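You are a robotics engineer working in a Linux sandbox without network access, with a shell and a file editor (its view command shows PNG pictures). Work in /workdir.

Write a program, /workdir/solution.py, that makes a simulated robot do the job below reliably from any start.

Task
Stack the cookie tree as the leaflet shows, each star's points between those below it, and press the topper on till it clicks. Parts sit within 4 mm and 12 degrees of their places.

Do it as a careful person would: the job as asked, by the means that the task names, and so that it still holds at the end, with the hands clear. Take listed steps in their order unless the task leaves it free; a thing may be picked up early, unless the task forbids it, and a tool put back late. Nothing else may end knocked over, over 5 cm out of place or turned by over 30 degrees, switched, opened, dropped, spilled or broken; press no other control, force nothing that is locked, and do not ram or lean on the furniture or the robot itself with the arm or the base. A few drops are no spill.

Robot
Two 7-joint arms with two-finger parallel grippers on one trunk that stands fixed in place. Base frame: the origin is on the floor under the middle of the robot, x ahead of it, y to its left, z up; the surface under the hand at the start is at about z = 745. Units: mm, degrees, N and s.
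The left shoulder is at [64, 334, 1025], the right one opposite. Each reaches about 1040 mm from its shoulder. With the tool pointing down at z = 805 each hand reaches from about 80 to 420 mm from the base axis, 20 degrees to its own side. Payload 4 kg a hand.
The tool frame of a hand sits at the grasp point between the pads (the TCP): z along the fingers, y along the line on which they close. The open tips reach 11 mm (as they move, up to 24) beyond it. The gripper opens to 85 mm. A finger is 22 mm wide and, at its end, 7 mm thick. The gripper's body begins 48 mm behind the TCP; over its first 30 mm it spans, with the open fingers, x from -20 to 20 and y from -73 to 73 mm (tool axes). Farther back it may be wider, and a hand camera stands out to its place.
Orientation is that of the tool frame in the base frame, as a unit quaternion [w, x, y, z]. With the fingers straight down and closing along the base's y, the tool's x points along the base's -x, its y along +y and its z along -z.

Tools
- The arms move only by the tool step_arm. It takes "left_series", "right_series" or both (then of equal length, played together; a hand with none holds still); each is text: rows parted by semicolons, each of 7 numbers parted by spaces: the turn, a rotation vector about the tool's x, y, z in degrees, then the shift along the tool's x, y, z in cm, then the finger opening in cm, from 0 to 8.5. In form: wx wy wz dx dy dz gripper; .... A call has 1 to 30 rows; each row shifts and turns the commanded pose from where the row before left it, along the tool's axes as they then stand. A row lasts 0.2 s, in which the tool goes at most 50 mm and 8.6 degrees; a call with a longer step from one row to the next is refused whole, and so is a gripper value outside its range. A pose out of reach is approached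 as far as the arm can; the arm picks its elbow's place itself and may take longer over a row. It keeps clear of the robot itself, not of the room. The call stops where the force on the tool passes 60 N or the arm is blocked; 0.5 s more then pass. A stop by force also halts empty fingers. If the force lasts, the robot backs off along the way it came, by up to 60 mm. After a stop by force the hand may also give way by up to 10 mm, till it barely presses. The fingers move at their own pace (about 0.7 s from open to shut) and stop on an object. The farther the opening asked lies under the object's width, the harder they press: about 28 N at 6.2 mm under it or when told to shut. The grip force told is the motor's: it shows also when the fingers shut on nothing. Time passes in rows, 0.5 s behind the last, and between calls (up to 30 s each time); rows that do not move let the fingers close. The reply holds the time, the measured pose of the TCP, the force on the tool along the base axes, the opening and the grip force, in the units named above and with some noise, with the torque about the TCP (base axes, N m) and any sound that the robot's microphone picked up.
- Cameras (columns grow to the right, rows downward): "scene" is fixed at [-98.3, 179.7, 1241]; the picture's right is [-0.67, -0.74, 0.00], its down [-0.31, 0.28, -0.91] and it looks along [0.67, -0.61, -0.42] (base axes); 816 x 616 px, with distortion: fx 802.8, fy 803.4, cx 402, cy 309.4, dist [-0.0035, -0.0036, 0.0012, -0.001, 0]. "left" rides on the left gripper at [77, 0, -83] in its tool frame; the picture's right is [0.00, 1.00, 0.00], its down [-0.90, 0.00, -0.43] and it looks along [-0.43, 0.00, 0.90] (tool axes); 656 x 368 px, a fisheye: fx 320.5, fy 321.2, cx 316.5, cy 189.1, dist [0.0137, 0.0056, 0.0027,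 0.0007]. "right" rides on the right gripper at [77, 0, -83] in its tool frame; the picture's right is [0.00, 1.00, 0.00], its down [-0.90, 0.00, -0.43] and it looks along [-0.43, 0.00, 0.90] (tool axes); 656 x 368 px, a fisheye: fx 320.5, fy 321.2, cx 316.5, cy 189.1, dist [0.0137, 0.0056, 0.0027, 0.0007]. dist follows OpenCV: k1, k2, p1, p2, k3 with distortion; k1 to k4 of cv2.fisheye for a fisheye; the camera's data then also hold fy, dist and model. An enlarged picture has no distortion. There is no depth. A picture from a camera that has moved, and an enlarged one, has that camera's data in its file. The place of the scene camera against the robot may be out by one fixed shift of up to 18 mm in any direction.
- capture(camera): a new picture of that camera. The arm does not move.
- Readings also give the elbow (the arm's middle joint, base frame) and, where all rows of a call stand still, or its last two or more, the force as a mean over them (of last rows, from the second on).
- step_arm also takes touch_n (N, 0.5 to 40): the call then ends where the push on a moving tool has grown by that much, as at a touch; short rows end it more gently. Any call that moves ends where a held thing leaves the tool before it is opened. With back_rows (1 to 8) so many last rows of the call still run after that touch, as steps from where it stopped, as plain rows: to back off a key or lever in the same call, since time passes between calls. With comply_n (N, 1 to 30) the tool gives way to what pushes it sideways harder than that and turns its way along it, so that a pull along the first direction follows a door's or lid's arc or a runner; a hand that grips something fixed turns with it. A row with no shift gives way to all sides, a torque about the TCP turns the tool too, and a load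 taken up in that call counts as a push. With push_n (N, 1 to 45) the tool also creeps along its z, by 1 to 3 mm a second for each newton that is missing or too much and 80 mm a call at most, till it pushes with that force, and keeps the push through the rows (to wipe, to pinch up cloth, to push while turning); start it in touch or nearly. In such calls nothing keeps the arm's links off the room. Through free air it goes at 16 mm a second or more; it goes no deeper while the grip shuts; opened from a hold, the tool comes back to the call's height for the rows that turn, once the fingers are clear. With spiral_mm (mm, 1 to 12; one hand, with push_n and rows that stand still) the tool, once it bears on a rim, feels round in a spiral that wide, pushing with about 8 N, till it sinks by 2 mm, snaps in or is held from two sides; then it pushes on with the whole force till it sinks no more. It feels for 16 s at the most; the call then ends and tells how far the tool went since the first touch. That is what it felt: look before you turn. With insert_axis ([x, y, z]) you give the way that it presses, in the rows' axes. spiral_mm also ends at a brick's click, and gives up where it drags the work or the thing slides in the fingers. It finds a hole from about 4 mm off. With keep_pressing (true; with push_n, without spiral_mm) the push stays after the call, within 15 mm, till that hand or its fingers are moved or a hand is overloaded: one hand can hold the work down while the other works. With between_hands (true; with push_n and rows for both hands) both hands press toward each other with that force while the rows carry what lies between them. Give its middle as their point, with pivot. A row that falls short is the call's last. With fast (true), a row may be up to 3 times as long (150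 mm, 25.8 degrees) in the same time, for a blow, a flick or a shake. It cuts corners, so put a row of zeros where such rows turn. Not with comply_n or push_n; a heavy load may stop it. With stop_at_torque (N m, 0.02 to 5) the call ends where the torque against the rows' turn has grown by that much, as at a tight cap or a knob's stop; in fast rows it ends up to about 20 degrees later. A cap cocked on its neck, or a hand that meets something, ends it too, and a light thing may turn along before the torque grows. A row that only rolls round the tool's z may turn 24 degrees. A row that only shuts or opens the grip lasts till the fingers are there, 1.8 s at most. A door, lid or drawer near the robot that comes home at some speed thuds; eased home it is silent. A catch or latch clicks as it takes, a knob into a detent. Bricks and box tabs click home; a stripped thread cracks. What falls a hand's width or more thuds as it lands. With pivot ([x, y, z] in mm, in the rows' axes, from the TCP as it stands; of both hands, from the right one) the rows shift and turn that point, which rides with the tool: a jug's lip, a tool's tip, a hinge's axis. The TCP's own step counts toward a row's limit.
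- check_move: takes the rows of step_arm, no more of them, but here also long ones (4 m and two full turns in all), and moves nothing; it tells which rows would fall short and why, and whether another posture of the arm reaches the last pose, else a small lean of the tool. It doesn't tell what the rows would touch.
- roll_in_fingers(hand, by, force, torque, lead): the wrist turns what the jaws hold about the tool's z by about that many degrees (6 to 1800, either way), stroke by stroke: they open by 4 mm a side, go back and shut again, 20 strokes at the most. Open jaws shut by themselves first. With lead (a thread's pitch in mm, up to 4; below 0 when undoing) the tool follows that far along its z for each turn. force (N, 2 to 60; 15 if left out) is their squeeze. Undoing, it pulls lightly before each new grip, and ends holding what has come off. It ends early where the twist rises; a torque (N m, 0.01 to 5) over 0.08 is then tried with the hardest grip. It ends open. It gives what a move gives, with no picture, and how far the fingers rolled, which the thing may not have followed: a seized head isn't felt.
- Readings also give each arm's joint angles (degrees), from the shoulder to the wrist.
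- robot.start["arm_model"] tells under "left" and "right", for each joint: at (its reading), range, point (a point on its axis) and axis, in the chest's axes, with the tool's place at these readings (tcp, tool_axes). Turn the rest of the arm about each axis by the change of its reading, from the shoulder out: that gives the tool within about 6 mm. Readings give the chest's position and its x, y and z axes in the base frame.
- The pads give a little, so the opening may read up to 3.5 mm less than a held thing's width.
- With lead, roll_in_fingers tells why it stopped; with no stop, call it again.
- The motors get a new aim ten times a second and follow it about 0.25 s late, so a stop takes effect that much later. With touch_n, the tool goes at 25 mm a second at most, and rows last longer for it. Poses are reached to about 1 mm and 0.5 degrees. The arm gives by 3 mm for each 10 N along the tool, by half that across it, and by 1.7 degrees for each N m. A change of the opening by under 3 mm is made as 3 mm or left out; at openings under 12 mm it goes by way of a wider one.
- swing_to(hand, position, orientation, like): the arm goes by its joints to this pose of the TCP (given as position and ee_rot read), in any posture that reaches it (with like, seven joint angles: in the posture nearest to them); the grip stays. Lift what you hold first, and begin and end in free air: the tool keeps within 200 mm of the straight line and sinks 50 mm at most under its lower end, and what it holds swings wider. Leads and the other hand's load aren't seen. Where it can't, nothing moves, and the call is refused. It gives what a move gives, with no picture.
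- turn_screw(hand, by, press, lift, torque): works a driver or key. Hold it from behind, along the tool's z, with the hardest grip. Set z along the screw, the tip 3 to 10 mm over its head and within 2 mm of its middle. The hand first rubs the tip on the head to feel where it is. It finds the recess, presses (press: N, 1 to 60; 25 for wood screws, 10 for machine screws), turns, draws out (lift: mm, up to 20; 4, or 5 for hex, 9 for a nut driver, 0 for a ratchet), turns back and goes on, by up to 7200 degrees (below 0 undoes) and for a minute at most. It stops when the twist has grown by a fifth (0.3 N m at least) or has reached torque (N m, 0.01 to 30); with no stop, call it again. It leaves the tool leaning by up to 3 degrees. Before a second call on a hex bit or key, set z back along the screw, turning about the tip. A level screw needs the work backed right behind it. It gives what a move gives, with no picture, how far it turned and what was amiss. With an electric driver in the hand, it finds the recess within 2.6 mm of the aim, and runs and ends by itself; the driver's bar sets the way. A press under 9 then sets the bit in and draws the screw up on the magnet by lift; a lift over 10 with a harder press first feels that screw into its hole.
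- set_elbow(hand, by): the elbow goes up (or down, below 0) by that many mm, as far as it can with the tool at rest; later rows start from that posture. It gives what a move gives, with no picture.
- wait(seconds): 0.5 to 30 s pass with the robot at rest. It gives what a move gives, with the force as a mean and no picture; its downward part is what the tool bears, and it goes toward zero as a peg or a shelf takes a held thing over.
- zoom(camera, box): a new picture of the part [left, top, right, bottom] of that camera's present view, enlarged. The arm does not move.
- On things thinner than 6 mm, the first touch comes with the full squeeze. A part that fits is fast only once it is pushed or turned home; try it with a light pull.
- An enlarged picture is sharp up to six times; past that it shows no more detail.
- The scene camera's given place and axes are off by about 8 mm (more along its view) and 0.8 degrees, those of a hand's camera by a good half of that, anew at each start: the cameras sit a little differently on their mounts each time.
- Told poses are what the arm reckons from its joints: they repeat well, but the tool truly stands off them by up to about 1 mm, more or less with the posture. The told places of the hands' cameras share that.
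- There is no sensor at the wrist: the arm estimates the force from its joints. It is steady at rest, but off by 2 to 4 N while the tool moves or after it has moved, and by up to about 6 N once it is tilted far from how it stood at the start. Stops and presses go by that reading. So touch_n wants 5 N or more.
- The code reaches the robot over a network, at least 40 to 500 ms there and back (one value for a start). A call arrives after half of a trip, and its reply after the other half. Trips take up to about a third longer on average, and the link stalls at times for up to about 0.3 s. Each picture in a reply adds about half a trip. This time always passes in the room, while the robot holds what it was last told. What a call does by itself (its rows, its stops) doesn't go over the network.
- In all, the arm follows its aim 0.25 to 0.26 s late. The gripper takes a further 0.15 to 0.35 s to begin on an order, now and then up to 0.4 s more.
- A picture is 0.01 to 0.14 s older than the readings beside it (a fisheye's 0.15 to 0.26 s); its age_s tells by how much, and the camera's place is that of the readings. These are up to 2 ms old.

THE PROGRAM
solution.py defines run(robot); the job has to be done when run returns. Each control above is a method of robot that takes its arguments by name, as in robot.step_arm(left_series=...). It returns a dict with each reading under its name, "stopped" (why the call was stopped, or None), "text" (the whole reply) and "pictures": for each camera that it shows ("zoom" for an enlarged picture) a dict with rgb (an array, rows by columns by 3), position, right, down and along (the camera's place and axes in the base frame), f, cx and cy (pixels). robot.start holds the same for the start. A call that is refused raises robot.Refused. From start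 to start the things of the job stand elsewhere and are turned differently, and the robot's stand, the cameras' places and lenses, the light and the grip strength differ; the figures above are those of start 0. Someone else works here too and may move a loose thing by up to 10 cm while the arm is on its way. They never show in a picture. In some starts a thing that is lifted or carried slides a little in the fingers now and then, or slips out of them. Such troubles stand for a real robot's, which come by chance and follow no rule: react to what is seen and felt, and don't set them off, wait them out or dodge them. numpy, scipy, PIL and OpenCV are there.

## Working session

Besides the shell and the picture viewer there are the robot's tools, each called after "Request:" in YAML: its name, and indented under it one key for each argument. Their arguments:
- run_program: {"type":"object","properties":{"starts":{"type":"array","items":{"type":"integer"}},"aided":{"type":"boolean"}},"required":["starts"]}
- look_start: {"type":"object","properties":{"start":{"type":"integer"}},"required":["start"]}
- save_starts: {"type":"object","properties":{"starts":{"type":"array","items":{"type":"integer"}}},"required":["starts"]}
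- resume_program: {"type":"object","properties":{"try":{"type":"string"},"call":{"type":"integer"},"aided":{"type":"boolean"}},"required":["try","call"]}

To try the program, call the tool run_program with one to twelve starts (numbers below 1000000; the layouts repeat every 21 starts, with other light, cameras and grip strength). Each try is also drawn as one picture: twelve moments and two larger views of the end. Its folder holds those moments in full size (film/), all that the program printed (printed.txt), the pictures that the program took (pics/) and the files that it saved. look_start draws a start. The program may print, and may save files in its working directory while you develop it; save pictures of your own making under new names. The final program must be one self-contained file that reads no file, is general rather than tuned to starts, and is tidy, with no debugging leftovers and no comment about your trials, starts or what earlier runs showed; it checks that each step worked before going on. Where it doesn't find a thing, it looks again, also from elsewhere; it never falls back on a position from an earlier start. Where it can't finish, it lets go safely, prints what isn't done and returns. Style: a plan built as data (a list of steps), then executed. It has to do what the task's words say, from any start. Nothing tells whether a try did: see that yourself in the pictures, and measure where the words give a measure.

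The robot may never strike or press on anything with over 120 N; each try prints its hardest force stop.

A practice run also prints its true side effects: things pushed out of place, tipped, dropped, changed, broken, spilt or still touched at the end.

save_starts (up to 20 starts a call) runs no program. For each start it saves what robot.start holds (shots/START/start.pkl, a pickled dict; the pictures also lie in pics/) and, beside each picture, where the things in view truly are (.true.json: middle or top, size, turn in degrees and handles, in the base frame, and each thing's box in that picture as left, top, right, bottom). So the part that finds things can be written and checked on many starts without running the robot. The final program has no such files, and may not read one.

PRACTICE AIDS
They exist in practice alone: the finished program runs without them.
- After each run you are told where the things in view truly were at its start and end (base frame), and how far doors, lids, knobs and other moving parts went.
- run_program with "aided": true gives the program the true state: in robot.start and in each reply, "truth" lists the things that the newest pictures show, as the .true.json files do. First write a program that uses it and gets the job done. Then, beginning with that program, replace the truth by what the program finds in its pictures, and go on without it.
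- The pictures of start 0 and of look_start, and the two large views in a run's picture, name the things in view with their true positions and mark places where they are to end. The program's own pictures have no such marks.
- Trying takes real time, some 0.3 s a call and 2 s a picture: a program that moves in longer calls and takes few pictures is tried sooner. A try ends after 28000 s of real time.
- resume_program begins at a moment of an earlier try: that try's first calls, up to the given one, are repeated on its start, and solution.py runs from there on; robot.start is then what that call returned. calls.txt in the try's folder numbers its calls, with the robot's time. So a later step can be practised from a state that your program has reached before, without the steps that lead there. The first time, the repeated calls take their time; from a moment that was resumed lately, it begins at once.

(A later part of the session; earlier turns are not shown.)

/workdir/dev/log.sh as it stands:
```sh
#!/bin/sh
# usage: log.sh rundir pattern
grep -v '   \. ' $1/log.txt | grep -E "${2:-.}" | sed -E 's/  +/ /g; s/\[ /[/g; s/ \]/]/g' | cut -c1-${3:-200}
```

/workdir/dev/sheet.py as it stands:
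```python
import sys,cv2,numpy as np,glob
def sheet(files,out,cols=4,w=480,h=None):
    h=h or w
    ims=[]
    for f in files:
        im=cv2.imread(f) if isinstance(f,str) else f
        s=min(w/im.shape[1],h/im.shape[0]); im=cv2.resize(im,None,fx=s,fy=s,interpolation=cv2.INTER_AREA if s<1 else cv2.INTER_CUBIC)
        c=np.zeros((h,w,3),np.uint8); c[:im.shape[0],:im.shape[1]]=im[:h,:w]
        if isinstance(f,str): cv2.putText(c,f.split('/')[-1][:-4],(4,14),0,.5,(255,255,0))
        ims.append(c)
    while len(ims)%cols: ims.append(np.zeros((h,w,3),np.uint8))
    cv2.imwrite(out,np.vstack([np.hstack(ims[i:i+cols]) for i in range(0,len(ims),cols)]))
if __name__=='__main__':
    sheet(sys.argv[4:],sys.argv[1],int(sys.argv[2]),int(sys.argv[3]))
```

```bash
cd /workdir && dev/log.sh runs/016_start42 'TROUBLE|=====|dowel|SEATED|hold|gauge|follow|home_in|inspect|calib|check_move|SET|stand' 200 | sed -n 1,112p
```

```text
[0.0 c0] ===== park the left arm (real 0)
[4.0 c1] ===== calibrate the camera (real 5)
[23.2 c13] stand 0.47 [619.4 -436.3 919.3] y0.0 l0.0
[57.0 c28] calibration (array([2.6, -0.1, 5.]), array([0.1, -0.5, -0.2]))
[57.0 c28] stand 0.53 [620.5 -436.3 919.] y0.0 l0.0
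[57.0 c28] ===== find the parts (real 108)
[65.0 c32] inspect [569.4 -190.9 754.9] ('giant star', '[571.4 -189.4 759.9] y30.1 l0.0') | giant sta [572.0, -190.0, 766.0] y-90.0 t0
[73.2 c36] inspect [571.1 -681.2 754.8] ('large star', '[571.8 -679. 761.7] y43.1 l0.0') | large sta [572.0, -680.0, 766.0] y-77.0 t0
[81.3 c40] inspect [692.8 -245.2 754.9] ('broad star', '[693.9 -244.7 761.7] y-4.0 l0.0') | broad sta [694.0, -245.0, 766.0] y-64.0 t0
[89.0 c44] inspect [693.2 -624.4 754.8] ('medium star', '[693.5 -624.1 761.8] y9.0 l0.0') | medium st [694.0, -625.0, 766.0] y-51.0 t0
[96.6 c49] inspect [686.4 -131. 754.9] ('small star', '[687.2 -130. 760.8] y22.0 l0.0') | small sta [687.0, -130.0, 766.0] y-38.0 t0
[103.7 c53] inspect [686.3 -740.7 754.8] None None
[108.5 c57] inspect [528.5 -784.2 754.8] ('topper', '[532.2 -789.7 754.5] y89.7 l0.0') | gold suga [532.0, -790.0, 781.0] y-90.0 t0
[116.2 c61] inspect [377.7 -664.2 745.] ('mint', '[378.3 -662.1 754.] y1.6 l0.0') | ring mint [379.0, -664.0, 751.0] y99.0 t0
[123.7 c65] inspect [554.2 -862.6 745.] ('mint', '[554.2 -861.7 750.9] y1.1 l0.0') | ring mint [554.0, -862.0, 751.0] y-73.0 t0
[134.0 c70] inspect [471.9 -23.4 745.] ('mint', '[472.6 -24.8 749.3] y0.7 l0.0') | ring mint [472.0, -24.0, 751.0] y108.0 t0
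[141.9 c74] inspect [447.4 -481.4 745.] ('mint', '[448.2 -482.1 750.5] y0.0 l0.0') | ring mint [448.0, -482.0, 751.0] y142.0 t0
[148.4 c78] inspect [515. -388.2 745.] ('mint', '[513.8 -390. 749.7] y0.3 l0.0') | ring mint [514.0, -390.0, 751.0] y92.0 t0
[155.0 c82] inspect [619.6 -175.5 754.9] None None
[163.8 c86] inspect [798.2 -779.2 745.] None None
[173.9 c91] inspect [558.1 -231.2 754.9] None None
[181.3 c95] inspect [526.6 -404.3 745.] ('mint', '[514. -390. 750.3] y1.2 l0.0') | ring mint [514.0, -390.0, 751.0] y92.0 t0
[188.3 c99] inspect [608.8 -227.3 754.9] None None
[216.5 c112] stand 0.60 [678.8 -421.5 919.] y0.0 l0.0
[226.2 c116] inspect [686.8 -740.5 754.8] ('tiny star', '[689. -739.1 761.8] y35.1 l0.0') | tiny star [687.0, -740.0, 766.0] y-25.0 t0
[241.3 c122] inspect [620.7 -176.4 754.9] None None
[250.8 c126] inspect [800.1 -781.8 745.] ('mint', '[798.6 -782.7 749.6] y0.4 l0.0') | ring mint [798.0, -780.0, 751.0] y-16.0 t0
[250.8 c126] ===== put on part 1, the giant star (real 469)
[250.8 c127] check_move right hand would fall short: row 5, 6 (row 5: joint 6 at its end (1 is at the shoulder); short by 44.0 mm and 22.0 degrees; another posture of the arm reaches the last pose)
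[250.8 c128] check_move right hand would fall short: row 3, 4 (row 3: joint 6 at its end (1 is at the shoulder); short by 12.0 mm and 8.0 degrees; another posture of the arm reaches the last pose)
[262.5 c132] follow_up [59] 0.87 [572.1 -190.2 761.2] y-90.0 l0.0 moved [0.7 -0.8 1.3] | giant sta [572.0, -190.0, 766.0] y-90.0 t0
[268.0 c135] follow_up [59, 60] 0.79 [572.3 -190.1 761.2] y-89.9 l0.0 moved [0.2 0.1 -0.] | giant sta [572.0, -190.0, 766.0] y-90.0 t0
[271.0 c138] gauge 61 0.90 [-0.1 -2.6] [-0.3 1. -0.] vs plan [1.2 0. -0.3]
[272.8 c140] hold 62 0.90 ch [-0.1 -0. 0.1] [0. -0.1 0.] tip [-106.5 232.3 -138.4] y-90.2 l0.0 | giant sta [572.0, -190.0, 786.0] y-90.0 t0
[286.9 c146] dowel 0.83 z920.2 [679.3 -419.7 919.6] hand [654.2 -469.3 1000.8] y62.8 l160.0 | marble co [679.0, -421.0, 832.0] y2.0 t0
[286.9 c147] hold 65 0.18 ch [0.1 0. 0.3] [0. 0.3 0.] tip [-31.9 14. 58.7] y32.5 l0.3 | giant sta [647.0, -406.0, 983.0] y33.0 t0
[290.6 c149] home_in [0.2 -0.8 -0.3]
[290.6 c150] hold 66 0.20 ch [0. -0. 0.1] [0. 0.1 0.] tip [0.7 -0.3 10.] y32.6 l0.1 | giant sta [680.0, -421.0, 934.0] y33.0 t0
[292.3 c151] home_in [0.3 0.6 -0.1]
[294.2 c153] hold 67 0.15 ch [0.1 -0. 0.2] [0.1 0.3 0.1] tip [0.5 0. -12.6] y32.5 l0.2 | giant sta [679.0, -420.0, 912.0] y33.0 t0
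[298.0 c155] hold 68 0.13 ch [0. 0. 0.] [-0. 0. -0.] tip [0.1 -0.2 -59.5] y32.6 l0.2 | giant sta [680.0, -421.0, 865.0] y33.0 t0
[301.8 c157] hold 69 0.17 ch [0. 0. -0.] [-0.1 -0. 0.] tip [0.1 -0.4 -105.5] y32.6 l0.2 | giant sta [679.0, -421.0, 819.0] y33.0 t0
[305.5 c159] hold 70 0.76 ch [0.1 -0. 0.1] [0. 0.2 -0.] tip [0.3 -0.1 -151.4] y32.6 l0.1 | giant sta [680.0, -420.0, 773.0] y33.0 t0
[308.9 c162] SEATED giant star 71 0.74 [0.9 0.4 -0.2] dyaw 0.1 | giant sta [680.0, -421.0, 772.0] y33.0 t0
[308.9 c162] ===== put on part 2, the mint (real 595)
[320.1 c166] follow_up [72] 0.80 [471.9 -22.6 751.4] y-240.2 l0.0 moved [-0.7 2.2 2.] | ring mint [472.0, -24.0, 751.0] y108.0 t0
[325.6 c169] follow_up [72, 73] 0.75 [471.7 -22.5 751.2] y-241.0 l0.0 moved [-0.1 0.1 -0.2] | ring mint [472.0, -24.0, 751.0] y108.0 t0
[328.9 c172] gauge 74 0.64 [0.2 0.] [0.6 1.2 0.] vs plan [0.8 0.1 0.8]
[330.8 c174] hold 75 0.74 ch [-17. -0.2 5.7] [-0.3 2.8 0.2] tip [-215. 412.6 -142.9] y-241.0 l2.8 | ring mint [473.0, -24.0, 771.0] y107.0 t0
[330.8 c174] TROUBLE the mint cannot go on the dowel as it is held pic 75 last fit (0.74, '[472. -21.5 769.9] y-241.0 l4.3')
[335.2 c175] SET DOWN
[359.2 c184] TROUBLE the arm fell short pic 75 last fit (0.74, '[472. -21.5 769.9] y-241.0 l4.3')
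[367.2 c190] inspect [679.3 -419.7 778.4] None None
[394.7 c203] stand 0.55 [678.7 -420.5 918.8] y-0.0 l0.0
[404.4 c207] inspect [440.2 -75.9 745.] ('mint', '[439.3 -76.4 752.3] y-0.5 l0.0') | ring mint [439.0, -77.0, 751.0] y104.0 t0
[416.0 c211] follow_up [86] 0.85 [438.6 -75.3 751.6] y-240.6 l0.0 moved [-0.8 1.1 -0.7] | ring mint [439.0, -77.0, 751.0] y104.0 t0
[421.5 c214] follow_up [86, 87] 0.73 [438.4 -75.5 751.6] y-240.3 l0.0 moved [-0.1 -0.1 0.] | ring mint [439.0, -77.0, 751.0] y104.0 t0
[425.0 c217] gauge 88 0.62 [-0.2 -0.1] [0.6 -1.2 -0.] vs plan [1.2 0.3 -1.4]
[426.8 c219] hold 89 0.74 ch [-6.1 -2.2 -8.2] [0.3 9.4 -0.3] tip [-237.8 344.1 -137.3] y-240.3 l9.5 | ring mint [440.0, -77.0, 772.0] y96.0 t0
[426.8 c219] TROUBLE the mint cannot go on the dowel as it is held pic 89 last fit (0.74, '[438.9 -75. 771.] y-240.3 l4.4')
[431.3 c220] SET DOWN
[458.6 c232] inspect [679.3 -419.7 778.4] None None
[480.8 c244] stand 0.52 [678.4 -421. 918.9] y0.0 l0.0
[490.8 c248] inspect [428.3 -59.6 745.] ('mint', '[429. -60.6 751.9] y-0.8 l0.0') | ring mint [428.0, -61.0, 751.0] y93.0 t0
[502.8 c252] follow_up [100] 0.82 [427.8 -59.8 751.7] y-230.4 l0.0 moved [-1.2 0.8 -0.3] | ring mint [428.0, -61.0, 751.0] y93.0 t0
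[508.3 c255] follow_up [100, 101] 0.76 [427.7 -59.8 751.6] y-229.9 l0.0 moved [-0.1 0. -0.1] | ring mint [428.0, -61.0, 751.0] y93.0 t0
[511.8 c258] gauge 102 0.74 [-0.5 -0.3] [1.2 0.2 -0.] vs plan [0.7 0.1 -0.5]
[513.6 c260] hold 103 0.84 ch [-0.2 -0. 0.3] [-0. 0.2 0.] tip [-251.1 360.2 -147.6] y-229.6 l0.2 | ring mint [429.0, -60.0, 771.0] y93.0 t0
[522.6 c265] dowel 0.83 z919.1 [680.2 -419. 919.1] hand [672.9 -423.9 1006.5] y32.6 l141.9 | marble co [679.0, -421.0, 832.0] y2.0 t0
[522.6 c266] hold 106 0.88 ch [-0.1 0. 0.2] [0.2 -0. -0.1] tip [-20.3 28.3 65.1] y32.6 l0.2 | ring mint [660.0, -392.0, 984.0] y-5.0 t0
[526.1 c268] home_in [0.1 -0.1 -0.7]
[526.1 c269] hold 107 0.90 ch [0.1 0. -0.1] [0.1 -0.1 -0.1] tip [0.5 -0.2 15.3] y32.5 l0.3 | ring mint [680.0, -421.0, 934.0] y-5.0 t0
[527.7 c270] home_in [-0.1 -0.2 -0.4]
[529.4 c272] hold 108 0.89 ch [-0. -0. 0.1] [-0. 0. 0.] tip [0.1 0.1 -6.3] y32.6 l0.3 | ring mint [680.0, -420.0, 912.0] y-5.0 t0
[532.8 c274] hold 109 0.77 ch [0.2 -0. 0.1] [-0.4 0.3 0.3] tip [0.3 0.5 -49.9] y32.6 l0.5 | ring mint [680.0, -420.0, 868.0] y13.0 t1
[536.2 c276] hold 110 0.40 ch [0. 0. -0.1] [-0.1 0. 0.1] tip [0.4 0.4 -91.9] y32.5 l0.2 | ring mint [680.0, -420.0, 827.0] y13.0 t0
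[539.8 c278] hold 111 0.65 ch [-0.2 0.1 0.2] [0.1 0. -0.1] tip [0.4 0.6 -134.5] y32.6 l0.0 | ring mint [680.0, -420.0, 784.0] y13.0 t0
[543.2 c281] SEATED mint 112 0.77 [0.6 0.5 0.3] dyaw -0.3 | ring mint [680.0, -420.0, 784.0] y13.0 t0
[543.2 c281] ===== put on part 3, the large star (real 1079)
[551.4 c285] follow_up [113] 0.86 [572.9 -678.9 761.5] y-17.0 l0.0 moved [1.1 0.1 -0.2] | large sta [572.0, -680.0, 766.0] y-77.0 t0
[556.9 c288] follow_up [113, 114] 0.84 [573.2 -678.8 761.1] y-16.9 l0.0 moved [0.3 0.1 -0.4] | large sta [572.0, -680.0, 766.0] y-77.0 t0
[560.9 c291] gauge 115 0.58 [0.1 -2.5] [-0.7 -0.3 -0.] vs plan [-0.1 0.2 0.5]
[562.7 c293] hold 116 0.86 ch [0.4 -0.1 -0.5] [0. -0.9 -0.1] tip [-107. -259.4 -137.2] y-16.9 l0.9 | large sta [572.0, -680.0, 787.0] y-77.0 t1
[570.2 c298] dowel 0.83 z920.0 [679.3 -419.9 919.5] hand [639.6 -445.2 1003.] y32.7 l160.6 | marble co [679.0, -421.0, 832.0] y2.0 t0
[570.2 c299] hold 119 0.18 ch [0.1 -0. 0.] [0. 0.2 0.] tip [-17.1 30.2 59.6] y2.7 l0.1 | large sta [662.0, -391.0, 985.0] y-57.0 t0
[574.0 c301] home_in [0.6 0.1 0.2]
[574.0 c302] hold 120 0.14 ch [0.1 -0. -0.] [0. 0. 0.] tip [0.5 0.4 10.1] y2.7 l0.1 | large sta [680.0, -421.0, 935.0] y-57.0 t0
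[575.7 c303] home_in [-0.5 -0. -0.7]
[577.4 c305] hold 121 0.21 ch [-0. 0. -0.] [-0. -0. -0.] tip [0.5 -0.2 -12.5] y2.7 l0.1 | large sta [680.0, -421.0, 912.0] y-57.0 t0
[581.7 c307] hold 122 0.16 ch [0.1 0. -0.] [-0. 0.1 -0.] tip [0.4 -0.3 -69.6] y2.8 l0.1 | large sta [679.0, -421.0, 855.0] y-57.0 t0
[586.0 c309] hold 123 0.21 ch [0.2 -0. -0.] [-0. 0.1 0.] tip [-0.2 -0. -128.5] y2.8 l0.2 | large sta [679.0, -421.0, 796.0] y-57.0 t0
[589.5 c312] SEATED large star 124 0.72 [0.3 -0. -0.1] dyaw -0.0 | large sta [679.0, -421.0, 795.0] y-57.0 t0
[589.5 c312] ===== put on part 4, the mint (real 1178)
[599.2 c316] follow_up [125] 0.86 [379.7 -662.5 751.7] y41.5 l0.0 moved [1.4 -0.4 -2.3] | ring mint [379.0, -664.0, 751.0] y99.0 t0
[604.7 c319] follow_up [125, 126] 0.85 [379.7 -662.5 751.7] y42.3 l0.0 moved [0. 0. -0.] | ring mint [379.0, -664.0, 751.0] y99.0 t0
[608.1 c322] gauge 127 0.83 [-0.4 -0.1] [-0.4 -0.4 -0.] vs plan [1. 0.2 -0.5]
[609.9 c324] hold 128 0.83 ch [-0.2 0. 0.4] [0.2 0.1 -0.2] tip [-299.9 -242.7 -147.9] y42.4 l0.3 | ring mint [378.0, -664.0, 771.0] y100.0 t0
[619.3 c329] dowel 0.81 z920.7 [679.7 -419.4 919.8] hand [676.2 -426.6 1006.7] y62.5 l142.0 | marble co [679.0, -421.0, 832.0] y2.0 t0
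[619.3 c330] hold 131 0.89 ch [-0.2 0. 0.2] [0.1 -0.1 -0.1] tip [-31.7 15.6 66.9] y62.8 l0.3 | ring mint [648.0, -406.0, 986.0] y120.0 t0
[623.0 c332] home_in [0.4 -1. 0.7]
[623.0 c333] hold 132 0.89 ch [-0.1 -0. 0.1] [-0. -0.1 0.] tip [0.8 -0.3 16.6] y62.8 l0.4 | ring mint [680.0, -422.0, 936.0] y120.0 t0
[624.6 c334] home_in [-0.3 0.4 -0.2]
[626.3 c336] hold 133 0.87 ch [0. -0. -0.] [-0. -0. 0.] tip [0.3 0.3 -6.8] y62.6 l0.3 | ring mint [680.0, -421.0, 913.0] y120.0 t0
[630.3 c338] hold 134 0.78 ch [0. -0. -0.] [-0.1 0.1 0.] tip [0.4 0. -59.8] y62.6 l0.3 | ring mint [680.0, -421.0, 860.0] y120.0 t0
[634.3 c340] hold 135 0.63 ch [-0.6 0. 0.3] [0.1 2.3 -0.] tip [0.6 0.8 -112.] y62.6 l2.5 | ring mint [679.0, -421.0, 807.0] y120.0 t0
[637.9 c343] SEATED mint 136 0.71 [0. -0.3 -0.2] dyaw -0.2 | ring mint [679.0, -421.0, 807.0] y120.0 t0
[637.9 c343] ===== put on part 5, the broad star (real 1302)
[637.9 c344] check_move right hand would fall short: row 3, 4, 5, 6, 7, 8, 9, 10 (row 3: joint 6 at its end (1 is at the shoulder); short by 17.0 mm and 21.0 degrees; another posture of the arm reache
[646.3 c348] follow_up [137] 0.85 [694.3 -243.7 761.4] y-3.9 l0.0 moved [0.3 1. -0.3] | broad sta [694.0, -245.0, 766.0] y-64.0 t0
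[651.9 c351] follow_up [137, 138] 0.82 [694.5 -243.6 761.1] y-3.9 l0.0 moved [0.2 0.1 -0.3] | broad sta [694.0, -245.0, 766.0] y-64.0 t0
[655.0 c354] gauge 139 0.77 [0.2 -2.3] [0.1 -0.1 0.] vs plan [0.4 -0.3 0.3]
[656.8 c356] hold 140 0.24 ch [0. 0. -0.1] [0.1 -0.1 0.] tip [14.7 175.6 -138.2] y-4.5 l0.1 | broad sta [694.0, -245.0, 787.0] y-64.0 t0
```

```bash
cd /workdir && grep -n -E 'c1(7[4-9]|8[0-6])\]' runs/016_start42/log.txt | cut -c1-260;  grep -n -E 'c(126|127|128|129|130|343|344|345|346)\]' runs/016_start42/log.txt | cut -c1-260; python3 dev/sheet.py /tmp/s.png 4 390 runs/016_start42/o{073,074,075,089,110,111,135,136}.jpg
```

```text
194:[ 330.8 c174] hold 75 0.74 ch [-17.   -0.2   5.7] [-0.3  2.8  0.2] tip [-215.   412.6 -142.9] y-241.0 l2.8 | ring mint [473.0, -24.0, 771.0] y107.0 t0
195:[ 330.8 c174] TROUBLE the mint cannot go on the dowel as it is held pic 75 last fit (0.74, '[472.  -21.5 769.9] y-241.0 l4.3')
196:[ 335.2 c175]    . step_arm 16  [476.0, -30.2, 983.2] F [0.9, -1.5, -0.9] op 24.8 22.3 q [18, 35, 7, 81, -41, 80, -60]  
197:[ 335.2 c175] SET DOWN
198:[ 337.4 c177]    . step_arm 6  [441.7, -83.5, 963.0] F [0.8, -0.5, 1.1] op 24.8 22.2 q [13, 32, 7, 94, -42, 76, -51]  
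199:[ 344.8 c178]    . step_arm 10 {'touch_n': 8} [441.9, -82.0, 799.7] F [1.3, 0.5, 1.3] op 24.8 22.9 q [11, 48, 5, 101, -50, 59, -34]  
200:[ 347.3 c179]    . step_arm 9 {'touch_n': 6} [441.3, -82.6, 772.6] F [-0.2, -2.6, 2.5] op 24.8 19.4 q [11, 51, 4, 101, -51, 56, -31]  STOP stopped in row 9 (right hand): the force on the tool changed by as much as was asked; the commanded pose now lies on 
201:[ 348.8 c180]    . step_arm 1  [441.3, -82.5, 772.6] F [-0.1, -2.5, 2.2] op 40.4 0.0 q [11, 51, 4, 101, -51, 56, -31]  
202:[ 350.5 c181]    . step_arm 5  [448.9, -97.0, 803.7] F [0.7, -1.4, 0.1] op 40.4 0.1 q [10, 48, 5, 100, -49, 60, -33]  
203:[ 354.2 c182]    . step_arm 15  [448.0, -96.7, 980.4] F [1.4, -0.7, -0.8] op 40.4 0.1 q [11, 31, 7, 92, -41, 79, -52]  
204:[ 355.9 c183]    . step_arm 1  [448.1, -96.8, 980.2] F [1.4, -0.8, -0.7] op 85.2 0.1 q [11, 31, 7, 92, -41, 79, -52]  
205:[ 359.2 c184]    . step_arm 26  [515.0, -169.5, 969.2] F [1.3, -0.1, -1.7] op 85.2 0.1 q [18, 55, 1, 42, -3, 117, -3]  
206:[ 359.2 c184] TROUBLE the arm fell short pic 75 last fit (0.74, '[472.  -21.5 769.9] y-241.0 l4.3')
207:[ 360.3 c185]    . step_arm 1  [514.1, -169.2, 971.4] F [2.4, 0.3, -2.1] op 85.2 0.1 q [17, 55, -2, 42, -1, 118, -5]  
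208:[ 361.3 c186]    . step_arm 1  [514.1, -169.1, 971.5] F [2.4, 0.2, -2.1] op 85.2 0.0 q [17, 55, -2, 42, -1, 118, -5]  
142:[ 250.8 c126]   locate Mint [57, 58] [0.7, 0.59, 0.47, 0.38] [ 798.5 -782.5  749.8] y0.5 l1.4
143:[ 250.8 c126] inspect [ 800.1 -781.8  745. ] ('mint', '[ 798.6 -782.7  749.6] y0.4 l0.0') | ring mint [798.0, -780.0, 751.0] y-16.0 t0
144:[ 250.8 c126] ===== put on part 1, the giant star (real 469)
145:[ 250.8 c126] grasps giant star 4 ('[ 571.4 -189.4  759.9] y-269.9 l0.0', 'hand', '[ 598.9 -236.8  781.5] y-239.9 l160.0', 'cost', 0)
146:[ 250.8 c127]   check_move right hand would fall short: row 5, 6 (row 5: joint 6 at its end (1 is at the shoulder); short by 44.0 mm and 22.0 degrees; another posture of the arm reaches the last pose)
147:[ 250.8 c128]   check_move right hand would fall short: row 3, 4 (row 3: joint 6 at its end (1 is at the shoulder); short by 12.0 mm and 8.0 degrees; another posture of the arm reaches the last pose)
148:[ 257.9 c130]    . step_arm 15  [569.6, -126.9, 953.7] F [-2.1, 0.3, -2.8] op 80.4 0.0 q [32, 37, -2, 75, 22, 70, 79]  
365:[ 637.9 c343] SEATED mint 136 0.71 [ 0.  -0.3 -0.2] dyaw -0.2 | ring mint [679.0, -421.0, 807.0] y120.0 t0
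366:[ 637.9 c343] ===== put on part 5, the broad star (real 1302)
367:[ 637.9 c343] grasps broad star 2 ('[ 693.9 -244.7  761.7] y-64.0 l0.0', 'hand', '[ 658.4 -220.8  786.4] y-34.0 l160.0', 'cost', 0)
368:[ 637.9 c344]   check_move right hand would fall short: row 3, 4, 5, 6, 7, 8, 9, 10 (row 3: joint 6 at its end (1 is at the shoulder); short by 17.0 mm and 21.0 degrees; another posture of the arm reaches the last pose)
369:[ 641.7 c346]    . step_arm 12  [668.4, -290.0, 957.9] F [0.2, 1.7, -1.8] op 65.6 0.2 q [29, 40, 53, 83, -51, 62, -120]  
```

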